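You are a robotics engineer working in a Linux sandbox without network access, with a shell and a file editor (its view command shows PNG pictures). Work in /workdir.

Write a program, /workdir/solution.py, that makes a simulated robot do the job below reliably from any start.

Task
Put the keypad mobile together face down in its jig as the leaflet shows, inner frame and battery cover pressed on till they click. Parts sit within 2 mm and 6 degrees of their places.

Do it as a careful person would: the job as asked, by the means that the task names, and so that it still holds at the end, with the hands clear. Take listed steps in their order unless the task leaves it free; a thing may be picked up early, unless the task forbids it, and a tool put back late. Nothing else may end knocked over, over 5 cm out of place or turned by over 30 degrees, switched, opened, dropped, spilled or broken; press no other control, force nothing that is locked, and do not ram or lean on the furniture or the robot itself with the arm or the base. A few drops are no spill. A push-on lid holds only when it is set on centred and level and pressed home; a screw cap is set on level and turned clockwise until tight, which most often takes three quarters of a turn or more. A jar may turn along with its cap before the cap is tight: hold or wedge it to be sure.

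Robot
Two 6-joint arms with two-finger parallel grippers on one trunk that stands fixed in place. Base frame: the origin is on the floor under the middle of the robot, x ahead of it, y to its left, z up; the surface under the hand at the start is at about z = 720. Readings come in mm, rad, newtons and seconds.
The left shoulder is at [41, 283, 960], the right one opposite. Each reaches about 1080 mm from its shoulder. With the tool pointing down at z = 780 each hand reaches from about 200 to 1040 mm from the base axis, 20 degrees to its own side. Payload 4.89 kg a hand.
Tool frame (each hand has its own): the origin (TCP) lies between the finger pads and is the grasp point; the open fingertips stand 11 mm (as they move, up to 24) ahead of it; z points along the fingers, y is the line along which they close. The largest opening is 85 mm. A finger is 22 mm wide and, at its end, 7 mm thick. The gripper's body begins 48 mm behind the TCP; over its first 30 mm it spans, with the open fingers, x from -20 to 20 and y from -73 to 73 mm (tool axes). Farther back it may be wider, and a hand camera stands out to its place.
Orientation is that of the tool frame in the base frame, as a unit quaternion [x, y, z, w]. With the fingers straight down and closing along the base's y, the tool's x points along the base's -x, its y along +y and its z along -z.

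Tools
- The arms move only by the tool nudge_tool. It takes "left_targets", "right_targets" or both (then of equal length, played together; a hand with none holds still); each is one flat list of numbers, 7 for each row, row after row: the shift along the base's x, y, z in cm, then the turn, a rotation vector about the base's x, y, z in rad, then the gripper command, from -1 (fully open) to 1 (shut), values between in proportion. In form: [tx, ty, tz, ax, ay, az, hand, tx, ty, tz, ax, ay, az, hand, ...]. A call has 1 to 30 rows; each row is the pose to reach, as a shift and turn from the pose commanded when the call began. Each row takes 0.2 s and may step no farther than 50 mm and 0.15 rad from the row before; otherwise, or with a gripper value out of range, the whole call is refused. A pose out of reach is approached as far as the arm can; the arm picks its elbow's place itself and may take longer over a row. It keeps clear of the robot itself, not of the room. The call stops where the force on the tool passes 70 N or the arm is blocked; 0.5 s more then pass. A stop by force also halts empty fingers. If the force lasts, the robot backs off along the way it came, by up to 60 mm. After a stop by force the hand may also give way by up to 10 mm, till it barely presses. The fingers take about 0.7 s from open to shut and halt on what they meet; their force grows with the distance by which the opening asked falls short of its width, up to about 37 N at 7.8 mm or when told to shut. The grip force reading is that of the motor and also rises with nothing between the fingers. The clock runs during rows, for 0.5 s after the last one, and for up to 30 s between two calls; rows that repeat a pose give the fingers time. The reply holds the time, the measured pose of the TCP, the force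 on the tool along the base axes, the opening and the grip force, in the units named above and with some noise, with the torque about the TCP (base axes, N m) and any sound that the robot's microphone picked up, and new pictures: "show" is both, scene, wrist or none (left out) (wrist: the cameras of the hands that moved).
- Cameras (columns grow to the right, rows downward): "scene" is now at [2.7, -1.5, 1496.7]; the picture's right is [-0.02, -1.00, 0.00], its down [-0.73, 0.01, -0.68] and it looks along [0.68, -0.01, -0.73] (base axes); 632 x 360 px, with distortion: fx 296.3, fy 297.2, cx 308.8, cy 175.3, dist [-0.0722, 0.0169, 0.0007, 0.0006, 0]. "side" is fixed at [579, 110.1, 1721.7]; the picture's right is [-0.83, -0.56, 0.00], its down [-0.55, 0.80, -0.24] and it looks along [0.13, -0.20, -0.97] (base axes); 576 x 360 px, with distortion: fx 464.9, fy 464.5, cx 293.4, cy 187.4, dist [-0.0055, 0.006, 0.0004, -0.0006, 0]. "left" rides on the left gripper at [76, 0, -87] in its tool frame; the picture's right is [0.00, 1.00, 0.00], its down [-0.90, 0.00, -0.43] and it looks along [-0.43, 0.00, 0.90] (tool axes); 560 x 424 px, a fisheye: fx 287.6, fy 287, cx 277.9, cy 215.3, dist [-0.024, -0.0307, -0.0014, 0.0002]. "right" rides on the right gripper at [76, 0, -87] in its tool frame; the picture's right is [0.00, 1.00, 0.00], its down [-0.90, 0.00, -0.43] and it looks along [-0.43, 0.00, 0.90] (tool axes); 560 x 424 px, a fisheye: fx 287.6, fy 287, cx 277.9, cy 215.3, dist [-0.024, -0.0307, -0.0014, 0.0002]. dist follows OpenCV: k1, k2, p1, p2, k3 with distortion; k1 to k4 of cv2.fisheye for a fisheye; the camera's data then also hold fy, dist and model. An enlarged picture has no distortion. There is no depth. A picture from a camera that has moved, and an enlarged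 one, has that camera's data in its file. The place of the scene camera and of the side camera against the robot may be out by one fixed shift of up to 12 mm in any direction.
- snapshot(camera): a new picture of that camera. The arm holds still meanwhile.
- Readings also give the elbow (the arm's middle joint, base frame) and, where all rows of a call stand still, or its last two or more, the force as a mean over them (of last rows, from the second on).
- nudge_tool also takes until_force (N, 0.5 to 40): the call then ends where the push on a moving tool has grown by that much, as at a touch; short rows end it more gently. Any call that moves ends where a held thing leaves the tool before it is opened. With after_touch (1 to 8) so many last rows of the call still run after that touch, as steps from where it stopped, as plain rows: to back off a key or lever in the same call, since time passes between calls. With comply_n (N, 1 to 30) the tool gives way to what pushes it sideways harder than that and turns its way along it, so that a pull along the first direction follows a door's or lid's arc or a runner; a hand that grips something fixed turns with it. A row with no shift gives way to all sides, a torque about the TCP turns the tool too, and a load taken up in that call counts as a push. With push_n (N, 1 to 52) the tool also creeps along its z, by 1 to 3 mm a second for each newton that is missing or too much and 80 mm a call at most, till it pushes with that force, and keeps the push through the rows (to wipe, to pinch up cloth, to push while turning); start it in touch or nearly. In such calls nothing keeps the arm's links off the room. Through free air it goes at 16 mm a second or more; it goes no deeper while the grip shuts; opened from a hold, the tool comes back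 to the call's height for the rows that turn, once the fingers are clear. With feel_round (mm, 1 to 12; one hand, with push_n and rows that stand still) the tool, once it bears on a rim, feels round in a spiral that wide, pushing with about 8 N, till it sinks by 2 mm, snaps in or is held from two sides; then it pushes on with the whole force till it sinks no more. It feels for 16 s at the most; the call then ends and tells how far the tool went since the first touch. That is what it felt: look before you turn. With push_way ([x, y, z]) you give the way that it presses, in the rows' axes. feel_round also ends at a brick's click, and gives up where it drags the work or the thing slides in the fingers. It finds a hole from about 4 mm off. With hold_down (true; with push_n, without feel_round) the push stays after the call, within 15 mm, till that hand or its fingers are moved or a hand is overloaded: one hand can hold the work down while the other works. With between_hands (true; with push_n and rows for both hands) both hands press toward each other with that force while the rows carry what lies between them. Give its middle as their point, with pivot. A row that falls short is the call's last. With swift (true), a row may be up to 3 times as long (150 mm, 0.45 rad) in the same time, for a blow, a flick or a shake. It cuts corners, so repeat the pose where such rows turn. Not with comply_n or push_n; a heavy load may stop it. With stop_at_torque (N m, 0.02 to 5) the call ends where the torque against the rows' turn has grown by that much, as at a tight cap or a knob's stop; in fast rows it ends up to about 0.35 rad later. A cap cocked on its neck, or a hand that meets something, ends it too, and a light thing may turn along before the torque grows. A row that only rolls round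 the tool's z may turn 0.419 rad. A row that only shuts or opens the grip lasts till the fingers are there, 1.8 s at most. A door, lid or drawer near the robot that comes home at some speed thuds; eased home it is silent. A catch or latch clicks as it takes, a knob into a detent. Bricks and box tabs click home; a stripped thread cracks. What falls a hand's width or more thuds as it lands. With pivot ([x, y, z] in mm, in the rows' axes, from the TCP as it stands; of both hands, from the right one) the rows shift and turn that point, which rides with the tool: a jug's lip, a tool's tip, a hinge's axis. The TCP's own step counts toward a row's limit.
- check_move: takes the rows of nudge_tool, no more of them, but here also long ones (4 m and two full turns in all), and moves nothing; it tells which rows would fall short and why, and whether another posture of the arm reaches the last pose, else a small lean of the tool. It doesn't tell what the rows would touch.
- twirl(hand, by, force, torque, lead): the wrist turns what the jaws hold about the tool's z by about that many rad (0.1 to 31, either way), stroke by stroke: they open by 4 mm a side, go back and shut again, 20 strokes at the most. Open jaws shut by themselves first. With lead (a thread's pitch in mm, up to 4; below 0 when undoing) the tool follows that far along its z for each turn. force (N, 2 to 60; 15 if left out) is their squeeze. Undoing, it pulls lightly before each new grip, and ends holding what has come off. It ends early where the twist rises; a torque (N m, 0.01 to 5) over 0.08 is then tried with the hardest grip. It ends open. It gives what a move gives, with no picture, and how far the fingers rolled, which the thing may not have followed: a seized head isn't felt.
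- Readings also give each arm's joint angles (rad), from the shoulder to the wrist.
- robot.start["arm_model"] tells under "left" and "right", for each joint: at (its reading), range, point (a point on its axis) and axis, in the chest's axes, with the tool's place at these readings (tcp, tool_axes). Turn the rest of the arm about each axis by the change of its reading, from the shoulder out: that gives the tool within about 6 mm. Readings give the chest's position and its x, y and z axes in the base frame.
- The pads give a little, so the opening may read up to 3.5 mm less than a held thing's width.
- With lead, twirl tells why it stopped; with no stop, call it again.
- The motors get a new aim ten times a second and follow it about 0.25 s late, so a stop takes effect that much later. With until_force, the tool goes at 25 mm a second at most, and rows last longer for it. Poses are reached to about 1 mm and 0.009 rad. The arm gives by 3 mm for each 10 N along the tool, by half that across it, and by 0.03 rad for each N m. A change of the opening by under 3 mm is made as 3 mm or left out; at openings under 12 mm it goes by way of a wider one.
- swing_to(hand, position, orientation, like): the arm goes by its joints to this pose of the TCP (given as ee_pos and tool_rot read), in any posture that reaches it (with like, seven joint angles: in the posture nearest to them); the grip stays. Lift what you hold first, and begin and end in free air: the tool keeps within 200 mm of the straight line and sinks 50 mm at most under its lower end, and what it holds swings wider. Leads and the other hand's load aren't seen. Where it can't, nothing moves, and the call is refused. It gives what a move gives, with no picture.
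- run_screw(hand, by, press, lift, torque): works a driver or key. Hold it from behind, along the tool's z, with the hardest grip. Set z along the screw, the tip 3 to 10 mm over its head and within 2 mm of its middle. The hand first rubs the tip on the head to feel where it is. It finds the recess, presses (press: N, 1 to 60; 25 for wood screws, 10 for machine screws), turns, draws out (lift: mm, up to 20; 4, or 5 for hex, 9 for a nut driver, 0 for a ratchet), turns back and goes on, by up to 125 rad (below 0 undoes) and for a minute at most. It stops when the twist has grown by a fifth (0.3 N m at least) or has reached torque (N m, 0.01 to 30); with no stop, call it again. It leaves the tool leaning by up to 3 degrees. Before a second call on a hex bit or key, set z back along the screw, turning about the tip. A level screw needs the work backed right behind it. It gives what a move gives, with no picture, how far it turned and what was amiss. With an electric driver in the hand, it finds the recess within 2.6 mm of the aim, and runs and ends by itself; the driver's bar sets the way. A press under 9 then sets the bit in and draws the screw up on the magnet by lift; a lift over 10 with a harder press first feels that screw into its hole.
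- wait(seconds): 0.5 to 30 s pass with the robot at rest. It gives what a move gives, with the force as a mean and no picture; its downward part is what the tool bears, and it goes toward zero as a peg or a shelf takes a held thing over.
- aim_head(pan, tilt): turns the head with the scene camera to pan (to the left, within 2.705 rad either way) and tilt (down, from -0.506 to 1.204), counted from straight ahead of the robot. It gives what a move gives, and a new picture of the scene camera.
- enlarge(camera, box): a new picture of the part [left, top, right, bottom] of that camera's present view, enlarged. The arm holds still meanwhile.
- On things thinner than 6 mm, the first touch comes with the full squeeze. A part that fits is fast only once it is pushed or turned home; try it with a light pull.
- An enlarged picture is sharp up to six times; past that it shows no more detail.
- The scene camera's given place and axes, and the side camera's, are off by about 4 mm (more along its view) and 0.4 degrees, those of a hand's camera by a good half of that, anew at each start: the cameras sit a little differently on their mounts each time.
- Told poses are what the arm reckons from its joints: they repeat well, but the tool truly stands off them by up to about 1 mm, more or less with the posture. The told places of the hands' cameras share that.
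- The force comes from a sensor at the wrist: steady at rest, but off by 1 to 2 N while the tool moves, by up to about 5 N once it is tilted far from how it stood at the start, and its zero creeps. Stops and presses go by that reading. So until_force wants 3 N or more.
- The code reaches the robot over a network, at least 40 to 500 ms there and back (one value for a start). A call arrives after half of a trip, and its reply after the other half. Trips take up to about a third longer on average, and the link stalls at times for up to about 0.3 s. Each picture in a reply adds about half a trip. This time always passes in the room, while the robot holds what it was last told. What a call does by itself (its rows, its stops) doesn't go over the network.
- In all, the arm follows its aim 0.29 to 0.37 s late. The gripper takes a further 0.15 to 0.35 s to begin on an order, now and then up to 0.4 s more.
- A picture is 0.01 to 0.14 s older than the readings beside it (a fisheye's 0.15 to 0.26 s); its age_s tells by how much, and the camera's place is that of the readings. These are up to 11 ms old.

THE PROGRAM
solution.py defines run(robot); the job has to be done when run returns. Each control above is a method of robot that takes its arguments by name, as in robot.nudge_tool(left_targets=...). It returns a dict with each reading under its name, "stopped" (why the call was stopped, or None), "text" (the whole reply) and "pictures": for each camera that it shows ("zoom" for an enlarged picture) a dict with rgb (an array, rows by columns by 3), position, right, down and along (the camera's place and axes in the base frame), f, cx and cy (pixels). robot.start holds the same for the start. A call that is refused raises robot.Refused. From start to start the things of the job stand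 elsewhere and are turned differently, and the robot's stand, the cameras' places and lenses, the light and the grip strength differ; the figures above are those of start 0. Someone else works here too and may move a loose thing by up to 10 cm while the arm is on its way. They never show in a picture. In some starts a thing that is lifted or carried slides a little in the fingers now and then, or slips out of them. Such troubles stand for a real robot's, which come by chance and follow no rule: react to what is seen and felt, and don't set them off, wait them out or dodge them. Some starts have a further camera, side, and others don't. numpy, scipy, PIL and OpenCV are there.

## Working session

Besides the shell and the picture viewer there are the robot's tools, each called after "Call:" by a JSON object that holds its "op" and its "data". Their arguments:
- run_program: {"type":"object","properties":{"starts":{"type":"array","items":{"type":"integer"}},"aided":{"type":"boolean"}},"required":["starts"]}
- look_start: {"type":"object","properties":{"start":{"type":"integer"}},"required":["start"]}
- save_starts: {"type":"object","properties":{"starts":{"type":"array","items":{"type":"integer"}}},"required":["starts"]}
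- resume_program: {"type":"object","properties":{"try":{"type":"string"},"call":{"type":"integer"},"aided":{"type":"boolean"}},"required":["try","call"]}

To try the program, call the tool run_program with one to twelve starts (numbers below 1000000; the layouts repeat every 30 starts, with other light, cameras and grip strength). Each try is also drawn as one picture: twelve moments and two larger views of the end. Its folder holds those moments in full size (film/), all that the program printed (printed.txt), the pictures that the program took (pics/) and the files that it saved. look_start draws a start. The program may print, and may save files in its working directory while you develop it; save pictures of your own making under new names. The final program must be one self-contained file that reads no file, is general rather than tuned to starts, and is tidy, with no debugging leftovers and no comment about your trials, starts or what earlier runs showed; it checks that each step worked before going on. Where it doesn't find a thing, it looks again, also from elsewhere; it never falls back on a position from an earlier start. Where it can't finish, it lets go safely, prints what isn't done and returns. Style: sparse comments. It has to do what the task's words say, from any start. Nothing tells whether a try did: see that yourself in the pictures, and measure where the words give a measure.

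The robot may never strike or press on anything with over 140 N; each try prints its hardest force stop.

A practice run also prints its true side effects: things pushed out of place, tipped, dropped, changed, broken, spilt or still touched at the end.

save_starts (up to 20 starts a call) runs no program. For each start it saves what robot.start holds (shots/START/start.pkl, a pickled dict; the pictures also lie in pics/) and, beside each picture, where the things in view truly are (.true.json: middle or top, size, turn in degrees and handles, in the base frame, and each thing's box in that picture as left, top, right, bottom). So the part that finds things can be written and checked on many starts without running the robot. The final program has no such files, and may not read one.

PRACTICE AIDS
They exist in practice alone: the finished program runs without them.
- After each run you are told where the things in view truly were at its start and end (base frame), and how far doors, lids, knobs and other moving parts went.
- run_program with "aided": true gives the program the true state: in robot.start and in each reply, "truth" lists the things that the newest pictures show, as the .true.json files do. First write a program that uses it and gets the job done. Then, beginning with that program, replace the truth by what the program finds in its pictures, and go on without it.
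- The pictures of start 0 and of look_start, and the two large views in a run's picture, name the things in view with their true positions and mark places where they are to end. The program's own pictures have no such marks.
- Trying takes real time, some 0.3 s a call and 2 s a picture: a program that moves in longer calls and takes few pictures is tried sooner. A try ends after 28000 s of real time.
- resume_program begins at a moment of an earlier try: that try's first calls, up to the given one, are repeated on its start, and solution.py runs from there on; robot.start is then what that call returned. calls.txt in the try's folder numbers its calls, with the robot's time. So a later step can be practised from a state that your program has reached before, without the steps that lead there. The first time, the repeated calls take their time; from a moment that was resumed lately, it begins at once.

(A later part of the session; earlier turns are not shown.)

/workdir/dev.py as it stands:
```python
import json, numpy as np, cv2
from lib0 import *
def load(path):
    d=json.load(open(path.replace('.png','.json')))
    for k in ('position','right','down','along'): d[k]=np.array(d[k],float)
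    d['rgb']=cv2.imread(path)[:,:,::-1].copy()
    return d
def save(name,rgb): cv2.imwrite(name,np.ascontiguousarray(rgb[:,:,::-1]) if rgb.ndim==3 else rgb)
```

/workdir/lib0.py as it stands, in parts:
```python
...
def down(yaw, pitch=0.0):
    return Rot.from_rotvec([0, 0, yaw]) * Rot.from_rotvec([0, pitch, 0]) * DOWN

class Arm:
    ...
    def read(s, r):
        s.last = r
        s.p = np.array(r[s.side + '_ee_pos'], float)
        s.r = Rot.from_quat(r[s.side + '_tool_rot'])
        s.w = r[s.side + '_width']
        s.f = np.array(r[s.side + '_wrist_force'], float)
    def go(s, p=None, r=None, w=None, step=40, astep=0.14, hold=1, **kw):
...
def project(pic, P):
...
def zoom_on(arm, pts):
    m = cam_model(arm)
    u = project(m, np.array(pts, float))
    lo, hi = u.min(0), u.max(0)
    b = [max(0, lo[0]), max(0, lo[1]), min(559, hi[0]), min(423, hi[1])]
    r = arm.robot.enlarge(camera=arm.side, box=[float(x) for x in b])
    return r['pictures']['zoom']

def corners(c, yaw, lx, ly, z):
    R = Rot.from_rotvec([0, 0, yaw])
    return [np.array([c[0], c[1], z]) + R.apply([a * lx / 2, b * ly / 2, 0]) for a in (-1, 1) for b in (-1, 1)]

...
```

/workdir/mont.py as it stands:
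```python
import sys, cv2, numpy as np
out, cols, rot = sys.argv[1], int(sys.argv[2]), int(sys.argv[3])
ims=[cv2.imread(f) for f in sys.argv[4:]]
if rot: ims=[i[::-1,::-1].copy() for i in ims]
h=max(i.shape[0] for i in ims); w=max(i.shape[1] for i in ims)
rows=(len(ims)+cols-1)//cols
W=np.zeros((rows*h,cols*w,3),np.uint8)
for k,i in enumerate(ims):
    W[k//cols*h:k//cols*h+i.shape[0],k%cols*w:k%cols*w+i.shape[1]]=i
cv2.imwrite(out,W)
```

View /workdir/tmp/a.png

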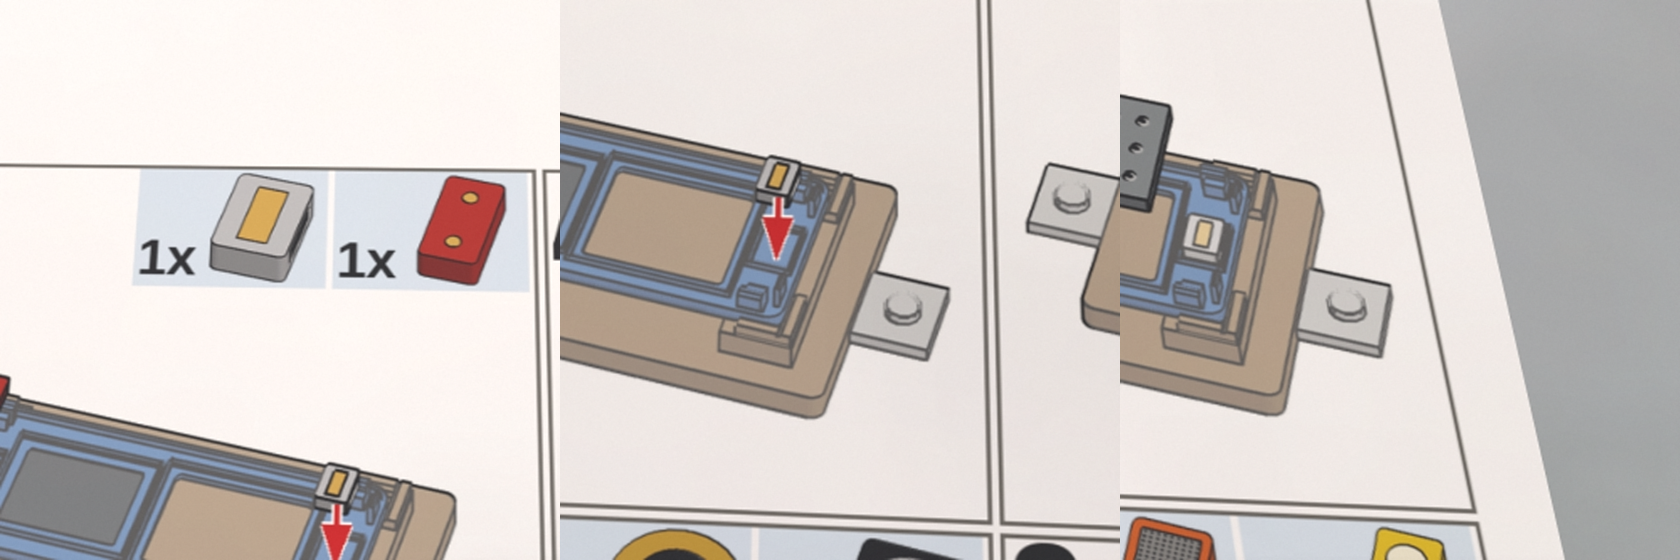

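View /workdir/tmp/b.png

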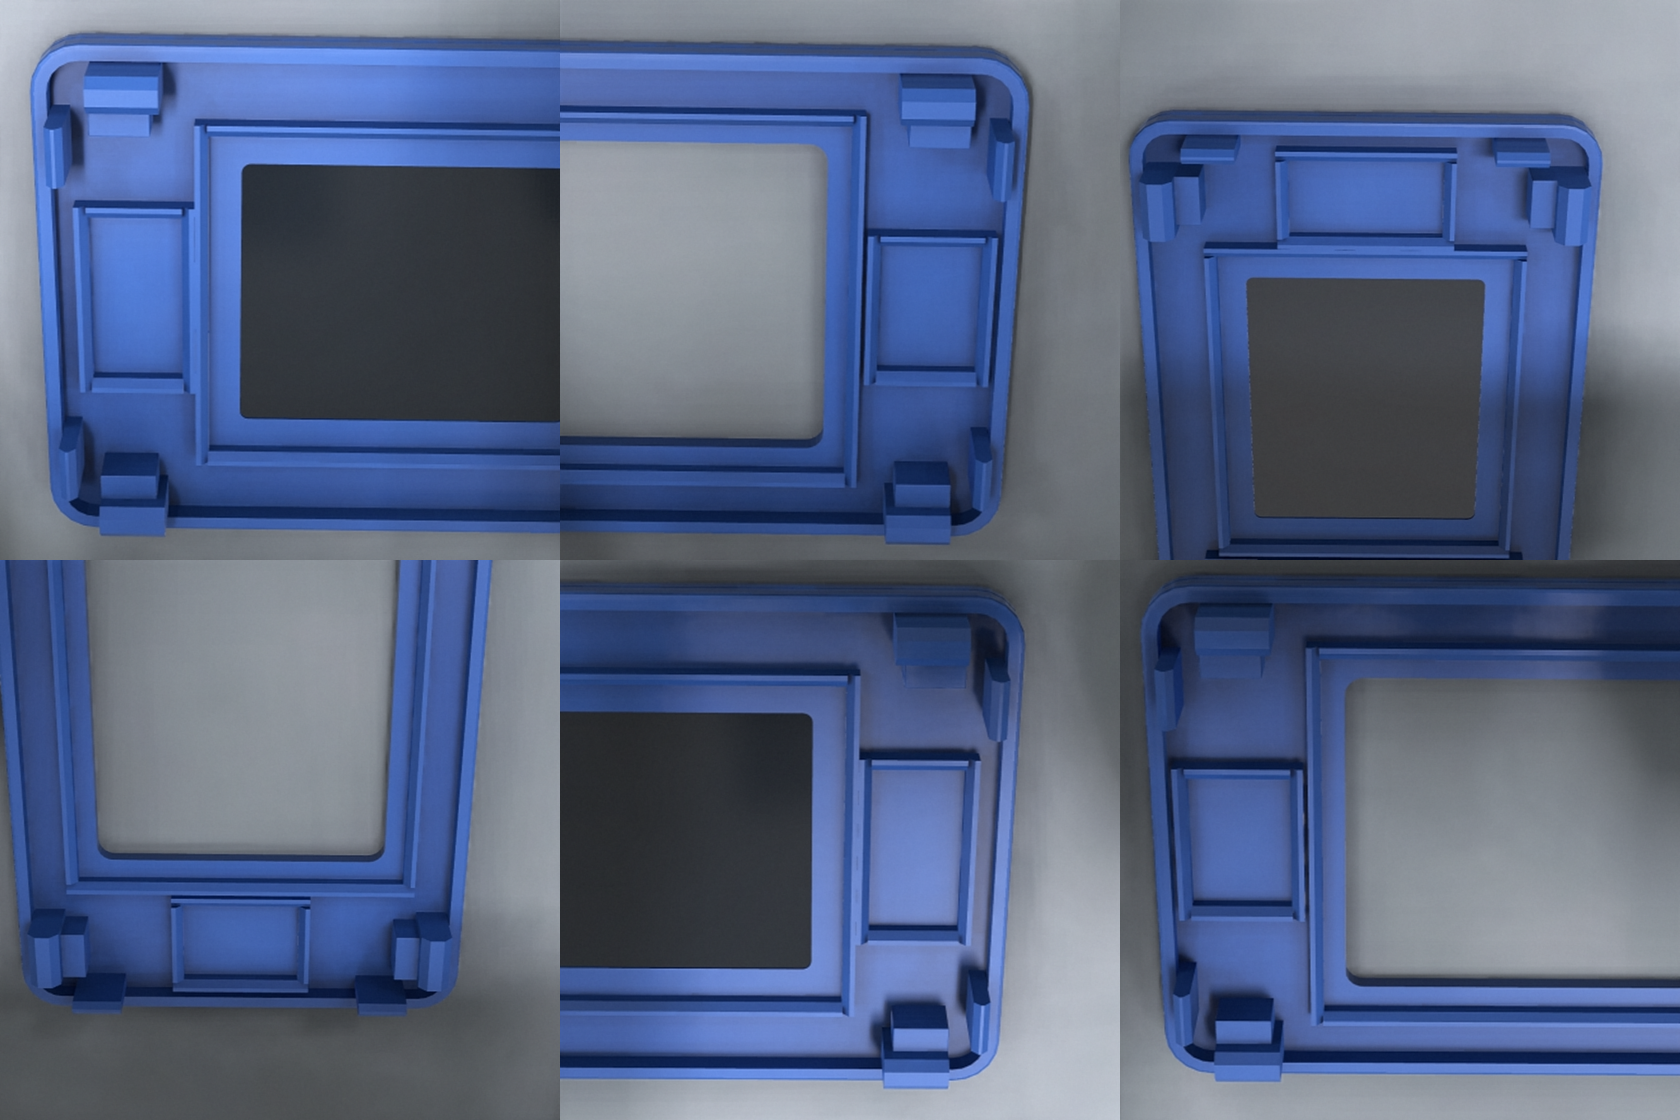

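View /workdir/tmp/c.png

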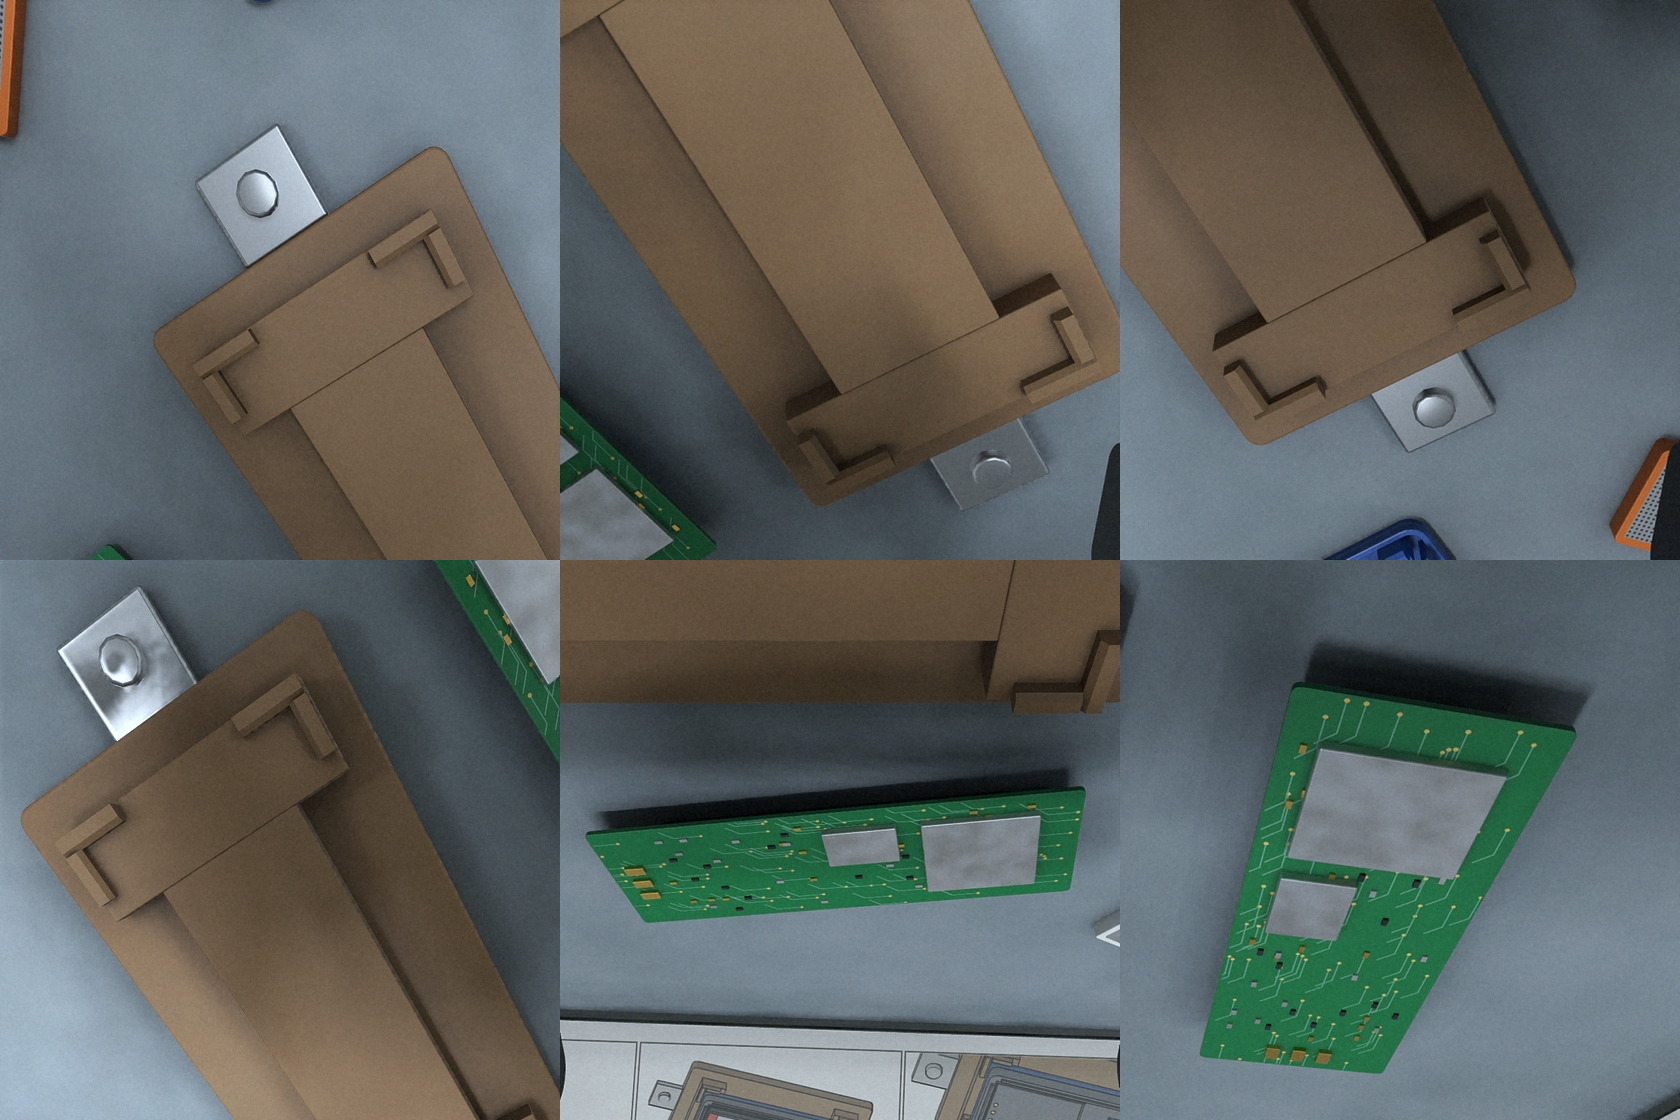

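```bash
cd /workdir; cat >> dev.py <<'E'
def rect(pic, pose, z, xr, yr, s):
    """picture rectified on the plane z, x to the right, y up"""
    xs=np.arange(xr[0],xr[1],1/s); ys=np.arange(yr[1],yr[0],-1/s)
    X,Y=np.meshgrid(xs,ys); c,sn=np.cos(pose[2]),np.sin(pose[2])
    P=np.stack([pose[0]+c*X-sn*Y,pose[1]+sn*X+c*Y,np.full(X.shape,z)],-1).reshape(-1,3)
    u=project(pic,P).reshape(X.shape+(2,)).astype(np.float32)
    return cv2.remap(pic['rgb'],u[...,0],u[...,1],cv2.INTER_CUBIC)
def grid(im,xr,yr,s,step=5):
    im=im.copy()
    for x in range(int(np.ceil(xr[0]/step)*step),int(xr[1])+1,step):
        c=int(round((x-xr[0])*s)); cv2.line(im,(c,0),(c,8),(255,255,0),1); cv2.putText(im,str(x),(c-8,20),0,0.35,(255,255,0))
        for y in range(int(np.ceil(yr[0]/step)*step),int(yr[1])+1,step):
            r=int(round((yr[1]-y)*s)); cv2.circle(im,(c,r),1,(255,0,0),-1)
    for y in range(int(np.ceil(yr[0]/step)*step),int(yr[1])+1,step):
        r=int(round((yr[1]-y)*s)); cv2.putText(im,str(y),(2,r+4),0,0.35,(255,255,0))
    return im
def tile(ims,cols):
    h=max(i.shape[0] for i in ims); w=max(i.shape[1] for i in ims)
    W=np.zeros(((len(ims)+cols-1)//cols*h,cols*w,3),np.uint8)
    for k,i in enumerate(ims): W[k//cols*h:k//cols*h+i.shape[0],k%cols*w:k%cols*w+i.shape[1]]=i
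    return W
E
python3 -c "
from dev import *
d=pickle.load(open('runs/005_start0/parts.pkl','rb'))
ims=[]
for n,z in (('white display',724.5),('grey keypad',727),('keypad mobile battery',725.5)):
    p,t=d[n,0]; pose=(t['centre'][0],t['centre'][1],np.radians(t['yaw']))
    ims.append(grid(rect(p,pose,z,(-31,31),(-27,27),10),(-31,31),(-27,27),10))
a=tile(ims,3)
ims=[]
for n in ('red earpiece','silver charging socket','yellow torch lamp','black phone camera','gold vibration motor','orange ringer'):
    p,t=d[n,0]; pose=(t['centre'][0],t['centre'][1],np.radians(t['yaw']))
    ims.append(grid(rect(p,pose,725.3,(-10.33,10.33),(-18,18),15),(-10.33,10.33),(-18,18),15))
save('tmp/a.png',tile([a,tile(ims,6)],1))
ims=[]
for n,z in (('green main board',729.6),('blue battery cover',727),('grey inner frame',727),('blue front shell',721.5)):
    p,t=d[n,0]; pose=(t['centre'][0],t['centre'][1],np.radians(t['yaw']))
    ims.append(grid(rect(p,pose,z,(-70,70),(-33,33),7),(-70,70),(-33,33),7))
save('tmp/b.png',tile(ims,2))
"

```

```text
(no output)
```

View /workdir/tmp/a.png

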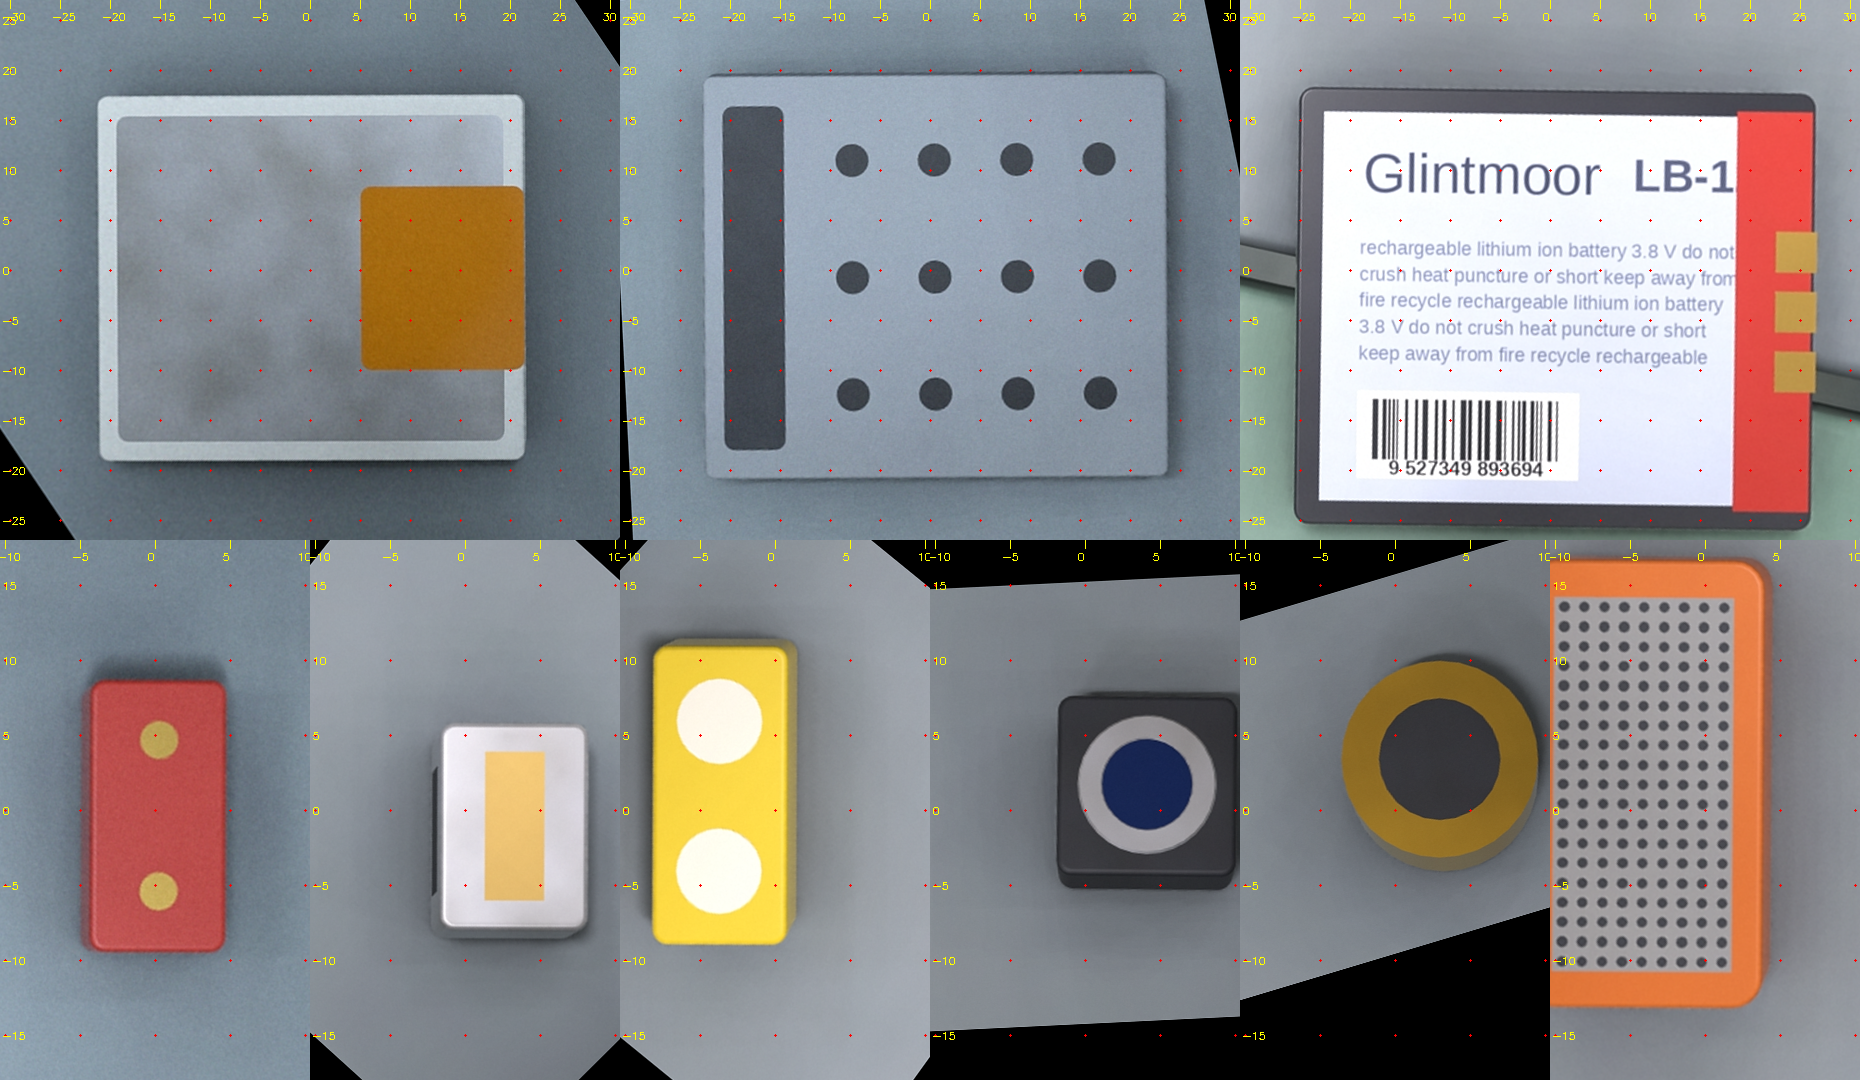

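View /workdir/tmp/b.png

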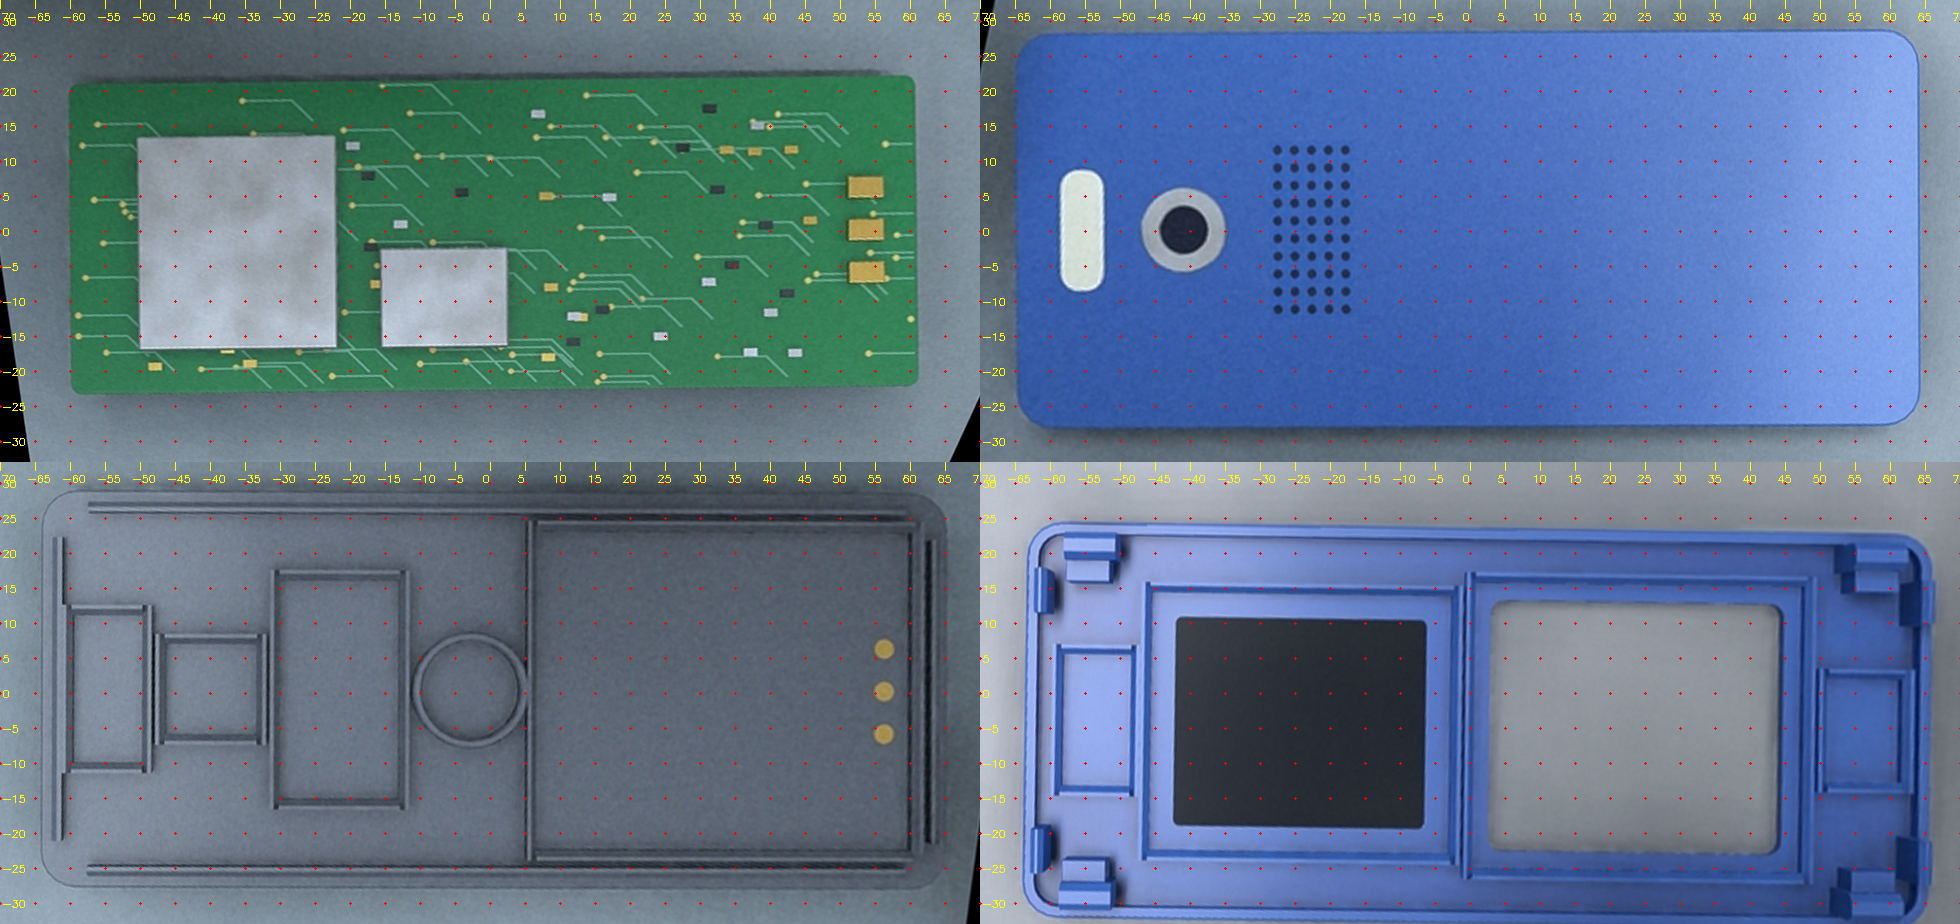

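```bash
cd /workdir; cat > ex4.py <<'E'
PARK = {'left': [380, 520, 1000], 'right': [380, -520, 1000]}
def run(robot):
    A = {s: Arm(robot, s) for s in ('left', 'right')}
    T = {t['name'].split()[-1]:t for t in robot.start['truth'] if 'size' in t and 'label' not in t['name']}
    A['left'].go(PARK['left'])
    R = A['right']
    def rep(tag):
        print(tag, np.round(R.cp,2), np.round(R.p-R.cp,2), np.round((R.r*R.cr.inv()).as_rotvec(),4), R.w, R.last['right_finger_force'], R.f, R.last['time_s'], R.last['stopped'])
    R.go([640,20,800], down(0), hold=3); rep('a')
    for i in range(3):
        R.read(robot.wait(seconds=0.5)); rep('wait')
    for d in ([.3,0,0],)*5+([-.3,0,0],)*5+([0,.3,0],)*4+([0,-.3,0],)*4+([0,0,-.3],)*4+([0,0,.3],)*4:
        R.go(R.cp+d, hold=1); rep(str(d))
    for w in (85,70,62,56,50,44,36,30,24,18,12,0):
        R.go([640,20,752], w=w, hold=7); rep('w %d'%w)
        res = R.go([640,20,725], step=1.0, until_force=3, hold=0); rep('touch')
        if w == 85: print(res['text'])
        res = robot.wait(seconds=0.6); R.read(res); rep('   after'); print('    ', res['right_mean force'])
    R.go([640,20,800], w=85, hold=5); rep('a')
    out = {}
    for w in (85, 56, 30, 14):
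        R.go(w=w, hold=7)
        out[w] = robot.enlarge(camera='right', box=[130,200,430,400])['pictures']['zoom'], R.p, R.r.as_quat(), R.w
    R.go(w=85)
    c = np.array(T['socket']['centre']); yaw = np.radians(T['socket']['yaw'])
    for y in (yaw, yaw+np.pi):
        R.go([c[0],c[1],790], down(0), hold=0)
        R.go([c[0],c[1],770], down(y), hold=3)
        zoom_on(R, corners(c, yaw, 20, 24, 723))
    R.go([c[0],c[1],800], down(0), hold=0)
    pickle.dump(out, open('fing.pkl', 'wb'))
E
cat lib0.py ex4.py > solution.py
```

```text
(no output)
```

Call:
{"op": "run_program", "data": {"starts": [0], "aided": true}}

```text
start 0: the program ran to its end; ended at 148 s after 84 calls; force stops 0; side effects: none; picture: runs/007_start0/film.png
truly, at the start (base frame, mm): blue front shell middle [709.0, -133.0, 725.0], turned 4.0 degrees; red earpiece middle [814.0, 245.0, 722.0], turned -19.0 degrees; silver charging socket middle [533.0, -44.0, 722.0], turned -48.0 degrees; white display middle [928.0, 146.0, 722.0], turned 146.0 degrees; grey keypad middle [911.0, 249.0, 723.0], turned 83.0 degrees; green main board middle [888.0, 41.0, 730.0], turned -82.0 degrees; yellow torch lamp middle [612.0, -190.0, 723.0], turned 129.0 degrees; black phone camera middle [939.0, -180.0, 723.0], turned -93.0 degrees; gold vibration motor middle [936.0, -72.0, 723.0], turned -107.0 degrees; orange ringer middle [827.0, -126.0, 723.0], turned 133.0 degrees; keypad mobile battery middle [787.0, -278.0, 723.0], turned 12.0 degrees; grey inner frame middle [671.0, 188.0, 725.0], turned 8.0 degrees; blue battery cover middle [661.0, 314.0, 724.0], turned -168.0 degrees; return label middle [823.0, 355.0, 795.0], turned -90.0 degrees; brown mailer right inner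 wall middle [672.0, 417.0, 721.0], turned to 0.0 degrees (shut 90.0, open 0.0); brown mailer right wall top middle [672.0, 449.0, 721.0], turned to 0.0 degrees (shut 90.0, open 0.0)
truly, at the end (base frame, mm): blue front shell middle [709.0, -133.0, 725.0], turned 4.0 degrees; red earpiece middle [814.0, 245.0, 722.0], turned -19.0 degrees; silver charging socket middle [533.0, -44.0, 722.0], turned -48.0 degrees; white display middle [928.0, 146.0, 722.0], turned 146.0 degrees; grey keypad middle [911.0, 249.0, 723.0], turned 83.0 degrees; green main board middle [888.0, 41.0, 730.0], turned -82.0 degrees; yellow torch lamp middle [612.0, -190.0, 723.0], turned 129.0 degrees; black phone camera middle [939.0, -180.0, 723.0], turned -93.0 degrees; gold vibration motor middle [936.0, -72.0, 723.0], turned -107.0 degrees; orange ringer middle [827.0, -126.0, 723.0], turned 133.0 degrees; keypad mobile battery middle [787.0, -278.0, 723.0], turned 12.0 degrees; grey inner frame middle [671.0, 188.0, 725.0], turned 8.0 degrees; blue battery cover middle [661.0, 314.0, 724.0], turned -168.0 degrees; brown mailer right front ear middle [587.0, 490.0, 721.0], turned to -0.0 degrees (shut 90.0, open 0.0); brown mailer front wall middle [586.0, 610.0, 721.0], turned to 0.0 degrees (shut 90.0, open 0.0); brown mailer right outer wall middle [672.0, 482.0, 721.0], turned to -0.0 degrees (shut 90.0, open 0.0)
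truly, parts that move: brown mailer right inner wall turns from 90 (shut) to 0 (open) degrees: 0 at the start, 0 to 0 on the way, 0 at the end; brown mailer right wall top turns from 90 (shut) to 0 (open) degrees: 0 at the start, 0 to 0 on the way, 0 at the end; brown mailer right front ear turns from 90 (shut) to 0 (open) degrees: -0 at the start, -0 to -0 on the way, -0 at the end; brown mailer front wall turns from 90 (shut) to 0 (open) degrees: 0 at the start, 0 to 0 on the way, 0 at the end; brown mailer right outer wall turns from 90 (shut) to 0 (open) degrees: -0 at the start, -0 to -0 on the way, -0 at the end
the row's line, as far along as the tool got
   after [639.9  20.7 743.7] [0. 0. 0.] [ 0.002 -0.    -0.   ] 36.5 0.0 [-0.4  0.   0.5] 87.7 None
     [-0.37, -0.14, 0.47]
w 30 [640.  20. 752.] [-0.2 -0.3  0.1] [ 0.002 -0.    -0.   ] 30.4 0.0 [-0.5  0.  -0.1] 90.0 None
touch [640.   19.6 744.1] [0. 0. 0.] [0. 0. 0.] 30.4 0.0 [-0.5 -0.2  1.1] 92.7 stopped in row 10 (right hand): the force on the tool changed by as much as was asked; the commanded pose now lies on the row's line, as far along as the tool got
   after [640.   19.6 744.1] [0. 0. 0.] [0. 0. 0.] 30.4 0.0 [-0.5  0.1  0.5] 93.8 None
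     [-0.39, -0.12, 0.48]
w 24 [640.  20. 752.] [-0.1 -0.4 -0.2] [0. 0. 0.] 22.4 0.1 [-0.3  0.3 -0.4] 96.2 None
touch [640.   19.8 744.9] [0. 0. 0.] [0. 0. 0.] 22.4 0.0 [-0.1 -0.4  1. ] 98.6 stopped in row 9 (right hand): the force on the tool changed by as much as was asked; the commanded pose now lies on the row's line, as far along as the tool got
   after [640.   19.8 744.9] [0. 0. 0.] [0. 0. 0.] 22.4 0.0 [-0.4 -0.3  0.8] 99.8 None
     [-0.25, -0.16, 0.6]
w 18 [640.  20. 752.] [-0.1  0.8 -0.2] [0. 0. 0.] 17.3 0.1 [ 0.  -0.3  0. ] 102.1 None
touch [639.9  20.3 745. ] [0. 0. 0.] [0. 0. 0.] 17.3 0.0 [-0.2  0.1  0.4] 104.7 stopped in row 10 (right hand): the force on the tool changed by as much as was asked; the commanded pose now lies on the row's line, as far along as the tool got
   after [639.9  20.3 745. ] [0.  0.  0.1] [0. 0. 0.] 17.3 0.0 [-0.6  0.1 -0.2] 105.8 None
     [-0.38, 0.1, 0.33]
w 12 [640.  20. 752.] [ 0.   0.5 -0.5] [0. 0. 0.] 12.0 0.1 [-0.1 -0.1 -0.1] 108.1 None
touch [640.   20.4 745. ] [0. 0. 0.] [0. 0. 0.] 12.0 0.1 [ 0.1 -0.5  1. ] 110.5 stopped in row 9 (right hand): the force on the tool changed by as much as was asked; the commanded pose now lies on the row's line, as far along as the tool got
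   after [640.   20.4 745. ] [0. 0. 0.] [0.    0.002 0.   ] 12.0 0.1 [ 0.  -0.3  0.4] 111.6 None
     [-0.23, -0.26, 0.53]
w 0 [640.  20. 752.] [-0.1 -0.6  0.1] [0.    0.002 0.   ] 0.0 29.9 [-0.4  0.  -0.1] 114.0 None
touch [639.9  19.3 744.6] [0. 0. 0.] [0. 0. 0.] 0.0 29.8 [-0.2  0.1  0.7] 116.5 stopped in row 10 (right hand): the force on the tool changed by as much as was asked; the commanded pose now lies on the row's line, as far along as the tool got
   after [639.9  19.3 744.6] [0. 0. 0.] [0. 0. 0.] 0.0 29.7 [-0.3  0.   0.3] 117.7 None
     [-0.35, 0.01, 0.51]
a [640.  20. 800.] [0.2 0.4 0. ] [0.002 0.004 0.   ] 85.1 0.0 [-0.3 -0.2 -0.1] 119.8 None
```

```bash
cd /workdir; cat runs/007_start0/printed.txt; cd runs/007_start0/pics; z=($(ls *zoom.png)); python3 ../../../mont.py ../../../tmp/a.png 3 0 ${z[@]}
```

```text
a [640.  20. 800.] [ 0.   0.3 -0.3] [ 0.002 -0.002 -0.002] 85.1 0.0 [-0.5 -0.6  0.4] 6.0 None
wait [640.  20. 800.] [ 0.   0.2 -0.2] [ 0.002 -0.002 -0.002] 85.1 0.2 [-0.3 -0.7  0.4] 7.1 None
wait [640.  20. 800.] [ 0.   0.2 -0.2] [ 0.002 -0.002 -0.002] 85.1 0.0 [-0.5 -0.1  0.3] 8.1 None
wait [640.  20. 800.] [ 0.   0.2 -0.2] [ 0.002 -0.002 -0.002] 85.1 0.1 [-0.4 -0.5  0.2] 9.2 None
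[0.3, 0, 0] [640.3  20.  800. ] [-0.3  0.2 -0.2] [ 0.002 -0.002 -0.002] 85.1 0.1 [-0.4 -0.4  0.1] 10.3 None
[0.3, 0, 0] [640.6  20.  800. ] [ 0.1  0.  -0.2] [ 0.002 -0.002 -0.002] 85.1 0.1 [-0.6  0.   0.5] 11.4 None
[0.3, 0, 0] [640.9  20.  800. ] [-0.3  0.  -0.2] [ 0.002 -0.002 -0.002] 85.1 0.1 [-0.1  0.3  0. ] 12.5 None
[0.3, 0, 0] [641.2  20.  800. ] [-0.6  0.  -0.2] [ 0.002 -0.002 -0.002] 85.1 0.0 [-0.3 -0.5  0.4] 13.6 None
[0.3, 0, 0] [641.5  20.  800. ] [ 0.1  0.1 -0.1] [ 0.002 -0.002 -0.002] 85.1 0.0 [-0.7 -0.1  0.3] 14.7 None
[-0.3, 0, 0] [641.2  20.  800. ] [0.4 0.1 0. ] [ 0.002 -0.002 -0.002] 85.1 0.1 [-0.6 -0.2  0. ] 15.8 None
[-0.3, 0, 0] [640.9  20.  800. ] [-0.2  0.2  0.1] [ 0.002 -0.002 -0.002] 85.1 0.0 [-0.5 -0.7  0.7] 16.9 None
[-0.3, 0, 0] [640.6  20.  800. ] [0.2 0.1 0.1] [ 0.002 -0.002 -0.002] 85.1 0.0 [-0.3 -0.5  0.4] 18.1 None
[-0.3, 0, 0] [640.3  20.  800. ] [0.5 0.1 0.1] [ 0.002 -0.002 -0.002] 85.1 0.1 [-0.3 -0.2  0.4] 19.2 None
[-0.3, 0, 0] [640.  20. 800.] [-0.2  0.2  0.1] [ 0.002 -0.002 -0.002] 85.1 0.1 [-0.3 -0.3  0.2] 20.3 None
[0, 0.3, 0] [640.   20.3 800. ] [-0.2 -0.1  0.1] [ 0.002 -0.002 -0.002] 85.1 0.0 [-0.3 -0.2  0. ] 21.4 None
[0, 0.3, 0] [640.   20.6 800. ] [-0.2 -0.4  0.1] [ 0.002 -0.002 -0.002] 85.1 0.0 [-0.2 -0.3  0. ] 22.5 None
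[0, 0.3, 0] [640.   20.9 800. ] [-0.3  0.3  0.2] [ 0.002 -0.002 -0.002] 85.1 0.0 [-0.2 -0.3  0.1] 23.6 None
[0, 0.3, 0] [640.   21.2 800. ] [-0.3 -0.   0.2] [ 0.002 -0.002 -0.002] 85.1 0.1 [ 0.  -0.3 -0.3] 24.7 None
[0, -0.3, 0] [640.   20.9 800. ] [-0.3  0.3  0.2] [ 0.002 -0.002 -0.002] 85.1 0.0 [-0.1 -0.1  0.1] 25.8 None
[0, -0.3, 0] [640.   20.6 800. ] [-0.3  0.6  0.2] [ 0.002 -0.002 -0.002] 85.1 0.1 [ 0.1 -0.6  0. ] 27.0 None
[0, -0.3, 0] [640.   20.3 800. ] [-0.2 -0.1  0.3] [ 0.002 -0.002 -0.002] 85.1 0.0 [-0.1 -0.4 -0.3] 28.1 None
[0, -0.3, 0] [640.  20. 800.] [-0.3  0.2  0.3] [ 0.002 -0.002 -0.002] 85.1 0.1 [-0.3  0.1  0. ] 29.2 None
[0, 0, -0.3] [640.   20.  799.7] [-0.3  0.2  0.6] [ 0.002 -0.002 -0.002] 85.1 0.2 [-0.2  0.3  0.1] 30.3 None
[0, 0, -0.3] [640.   20.  799.4] [-0.3  0.2 -0.4] [ 0.002 -0.002 -0.002] 85.1 0.0 [-0.2 -0.2  0.3] 31.4 None
[0, 0, -0.3] [640.   20.  799.1] [-0.3  0.2 -0.1] [ 0.002 -0.002 -0.002] 85.1 0.1 [-0.5  0.   0.2] 32.5 None
[0, 0, -0.3] [640.   20.  798.8] [-0.3  0.2  0.2] [ 0.002 -0.002 -0.002] 85.1 0.0 [-0.4  0.   0. ] 33.6 None
[0, 0, 0.3] [640.   20.  799.1] [-0.3  0.2 -0.1] [ 0.002 -0.002 -0.002] 85.1 0.0 [-0.2 -0.3  0.1] 34.7 None
[0, 0, 0.3] [640.   20.  799.4] [-0.2  0.2 -0.4] [ 0.002 -0.002 -0.002] 85.1 0.1 [-0.1 -0.2  0.3] 35.9 None
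[0, 0, 0.3] [640.   20.  799.7] [-0.3  0.2 -0.7] [ 0.002 -0.002 -0.002] 85.1 0.0 [ 0.  -0.2  0.1] 37.0 None
[0, 0, 0.3] [640.  20. 800.] [-0.3  0.3  0.4] [ 0.002 -0.002 -0.002] 85.1 0.0 [-0.3 -0.2  0.2] 38.1 None
w 85 [640.  20. 752.] [ 0.1  0.2 -0.2] [ 0.002 -0.002 -0.002] 85.1 0.0 [-0.3  0.2  0.2] 40.6 None
touch [640.2  20.2 731.5] [0. 0. 0.] [0. 0. 0.] 85.1 0.1 [-0.5  0.1  1.5] 45.9 stopped in row 24 (right hand): the force on the tool changed by as much as was asked; the commanded pose now lies on the row's line, as far along as the tool got
time_s: 45.9
left_ee_pos: [379.9, 520.1, 999.9]
left_tool_rot: [0.0, 1.0, 0.0, 0.0]
left_wrist_force: [0.4, -0.2, 0.4]
left_wrist_torque: [0.03, 0.04, 0.0]
left_width: 85.1
left_finger_force: 0.1
left_joint angles: [-0.714, -0.41, 0.0, 2.258, 1.848, 1.571, -0.714]
left_elbow: [-64.2, 303.9, 1350.0]
right_ee_pos: [640.2, 20.2, 731.5]
right_tool_rot: [0.001, 1.0, 0.001, 0.001]
right_wrist_force: [-0.5, 0.1, 1.5]
right_wrist_torque: [-0.02, -0.04, 0.03]
right_width: 85.1
right_finger_force: 0.1
right_joint angles: [0.464, 0.866, 0.0, 1.436, 2.304, 1.571, 0.466]
right_elbow: [346.0, -269.1, 1235.0]
right joints allow a turn about the tool's z of: [2.443, -3.491]
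chest position: [-0.2, 0.0, 959.9]
chest axes: [[1.0, 0.0, 0.0], [0.0, 1.0, 0.0], [0.0, 0.0, 1.0]]
head pan, tilt: [-0.017, 0.82]
stopped in row 24 (right hand): the force on the tool changed by as much as was asked; the commanded pose now lies on the row's line, as far along as the tool got
   after [640.2  20.2 731.5] [0. 0. 0.] [0. 0. 0.] 85.1 0.0 [-0.6  0.   0.4] 47.1 None
     [-0.39, -0.2, 0.62]
w 70 [640.  20. 752.] [-0.1  0.1 -0.3] [-0.002  0.002  0.   ] 70.5 0.1 [-0.2 -0.3 -0.3] 49.4 None
touch [639.9  20.1 736.9] [0. 0. 0.] [0. 0. 0.] 70.5 0.2 [-0.5 -0.1  0.7] 53.5 stopped in row 18 (right hand): the force on the tool changed by as much as was asked; the commanded pose now lies on the row's line, as far along as the tool got
   after [639.9  20.1 736.9] [0. 0. 0.] [-0.002  0.     0.   ] 70.5 0.0 [-0.5  0.   0.3] 54.6 None
     [-0.41, -0.26, 0.43]
w 62 [640.  20. 752.] [-0.2  0.   0. ] [-0.002  0.     0.   ] 62.3 0.1 [ 0.  -0.3 -0.3] 56.9 None
touch [640.   20.1 739.1] [0. 0. 0.] [0. 0. 0.] 62.3 0.3 [-0.2 -0.1  1.2] 60.7 stopped in row 16 (right hand): the force on the tool changed by as much as was asked; the commanded pose now lies on the row's line, as far along as the tool got
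   after [640.   20.1 739.1] [0. 0. 0.] [0. 0. 0.] 62.3 0.1 [-0.4  0.   0.8] 61.8 None
     [-0.47, -0.02, 0.77]
w 56 [640.  20. 752.] [-0.1 -0.1 -0.5] [0. 0. 0.] 56.4 0.0 [-0.4 -0.4 -0.3] 64.1 None
touch [639.9  19.6 740.5] [0. 0. 0.] [0. 0. 0.] 56.4 0.1 [-0.2 -0.4  0.9] 67.4 stopped in row 14 (right hand): the force on the tool changed by as much as was asked; the commanded pose now lies on the row's line, as far along as the tool got
   after [639.9  19.6 740.5] [0.1 0.  0. ] [ 0.002 -0.    -0.   ] 56.4 0.1 [-0.1 -0.2  0.2] 68.6 None
     [-0.2, -0.17, 0.3]
w 50 [640.  20. 752.] [-0.1 -0.1 -0.2] [0. 0. 0.] 50.4 0.1 [-0.2  0.1  0. ] 70.9 None
touch [639.9  19.8 741.5] [0. 0. 0.] [0. 0. 0.] 50.4 0.1 [-0.4 -0.3  0.6] 73.9 stopped in row 12 (right hand): the force on the tool changed by as much as was asked; the commanded pose now lies on the row's line, as far along as the tool got
   after [639.9  19.8 741.5] [0. 0. 0.] [0. 0. 0.] 50.4 0.0 [-0.3  0.   0.2] 75.1 None
     [-0.43, -0.31, 0.36]
w 44 [640.  20. 752.] [-0.3 -0.1 -0.6] [0. 0. 0.] 44.5 0.0 [-0.3  0.  -0.2] 77.4 None
touch [640.2  19.8 742.5] [0. 0. 0.] [0. 0. 0.] 44.5 0.1 [-0.3 -0.1  0.7] 80.3 stopped in row 12 (right hand): the force on the tool changed by as much as was asked; the commanded pose now lies on the row's line, as far along as the tool got
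   after [640.2  19.8 742.5] [0. 0. 0.] [0. 0. 0.] 44.5 0.2 [-0.2 -0.2  0.2] 81.5 None
     [-0.24, -0.19, 0.35]
w 36 [640.  20. 752.] [-0.3  0.9 -0.2] [0. 0. 0.] 36.5 0.1 [-0.4  0.1  0. ] 83.8 None
touch [639.9  20.7 743.7] [0. 0. 0.] [0. 0. 0.] 36.5 0.1 [-0.4 -0.2  0.7] 86.6 stopped in row 11 (right hand): the force on the tool changed by as much as was asked; the commanded pose now lies on the row's line, as far along as the tool got
   after [639.9  20.7 743.7] [0. 0. 0.] [ 0.002 -0.    -0.   ] 36.5 0.0 [-0.4  0.   0.5] 87.7 None
     [-0.37, -0.14, 0.47]
w 30 [640.  20. 752.] [-0.2 -0.3  0.1] [ 0.002 -0.    -0.   ] 30.4 0.0 [-0.5  0.  -0.1] 90.0 None
touch [640.   19.6 744.1] [0. 0. 0.] [0. 0. 0.] 30.4 0.0 [-0.5 -0.2  1.1] 92.7 stopped in row 10 (right hand): the force on the tool changed by as much as was asked; the commanded pose now lies on the row's line, as far along as the tool got
   after [640.   19.6 744.1] [0. 0. 0.] [0. 0. 0.] 30.4 0.0 [-0.5  0.1  0.5] 93.8 None
     [-0.39, -0.12, 0.48]
w 24 [640.  20. 752.] [-0.1 -0.4 -0.2] [0. 0. 0.] 22.4 0.1 [-0.3  0.3 -0.4] 96.2 None
touch [640.   19.8 744.9] [0. 0. 0.] [0. 0. 0.] 22.4 0.0 [-0.1 -0.4  1. ] 98.6 stopped in row 9 (right hand): the force on the tool changed by as much as was asked; the commanded pose now lies on the row's line, as far along as the tool got
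   after [640.   19.8 744.9] [0. 0. 0.] [0. 0. 0.] 22.4 0.0 [-0.4 -0.3  0.8] 99.8 None
     [-0.25, -0.16, 0.6]
w 18 [640.  20. 752.] [-0.1  0.8 -0.2] [0. 0. 0.] 17.3 0.1 [ 0.  -0.3  0. ] 102.1 None
touch [639.9  20.3 745. ] [0. 0. 0.] [0. 0. 0.] 17.3 0.0 [-0.2  0.1  0.4] 104.7 stopped in row 10 (right hand): the force on the tool changed by as much as was asked; the commanded pose now lies on the row's line, as far along as the tool got
   after [639.9  20.3 745. ] [0.  0.  0.1] [0. 0. 0.] 17.3 0.0 [-0.6  0.1 -0.2] 105.8 None
     [-0.38, 0.1, 0.33]
w 12 [640.  20. 752.] [ 0.   0.5 -0.5] [0. 0. 0.] 12.0 0.1 [-0.1 -0.1 -0.1] 108.1 None
touch [640.   20.4 745. ] [0. 0. 0.] [0. 0. 0.] 12.0 0.1 [ 0.1 -0.5  1. ] 110.5 stopped in row 9 (right hand): the force on the tool changed by as much as was asked; the commanded pose now lies on the row's line, as far along as the tool got
   after [640.   20.4 745. ] [0. 0. 0.] [0.    0.002 0.   ] 12.0 0.1 [ 0.  -0.3  0.4] 111.6 None
     [-0.23, -0.26, 0.53]
w 0 [640.  20. 752.] [-0.1 -0.6  0.1] [0.    0.002 0.   ] 0.0 29.9 [-0.4  0.  -0.1] 114.0 None
touch [639.9  19.3 744.6] [0. 0. 0.] [0. 0. 0.] 0.0 29.8 [-0.2  0.1  0.7] 116.5 stopped in row 10 (right hand): the force on the tool changed by as much as was asked; the commanded pose now lies on the row's line, as far along as the tool got
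   after [639.9  19.3 744.6] [0. 0. 0.] [0. 0. 0.] 0.0 29.7 [-0.3  0.   0.3] 117.7 None
     [-0.35, 0.01, 0.51]
a [640.  20. 800.] [0.2 0.4 0. ] [0.002 0.004 0.   ] 85.1 0.0 [-0.3 -0.2 -0.1] 119.8 None
```

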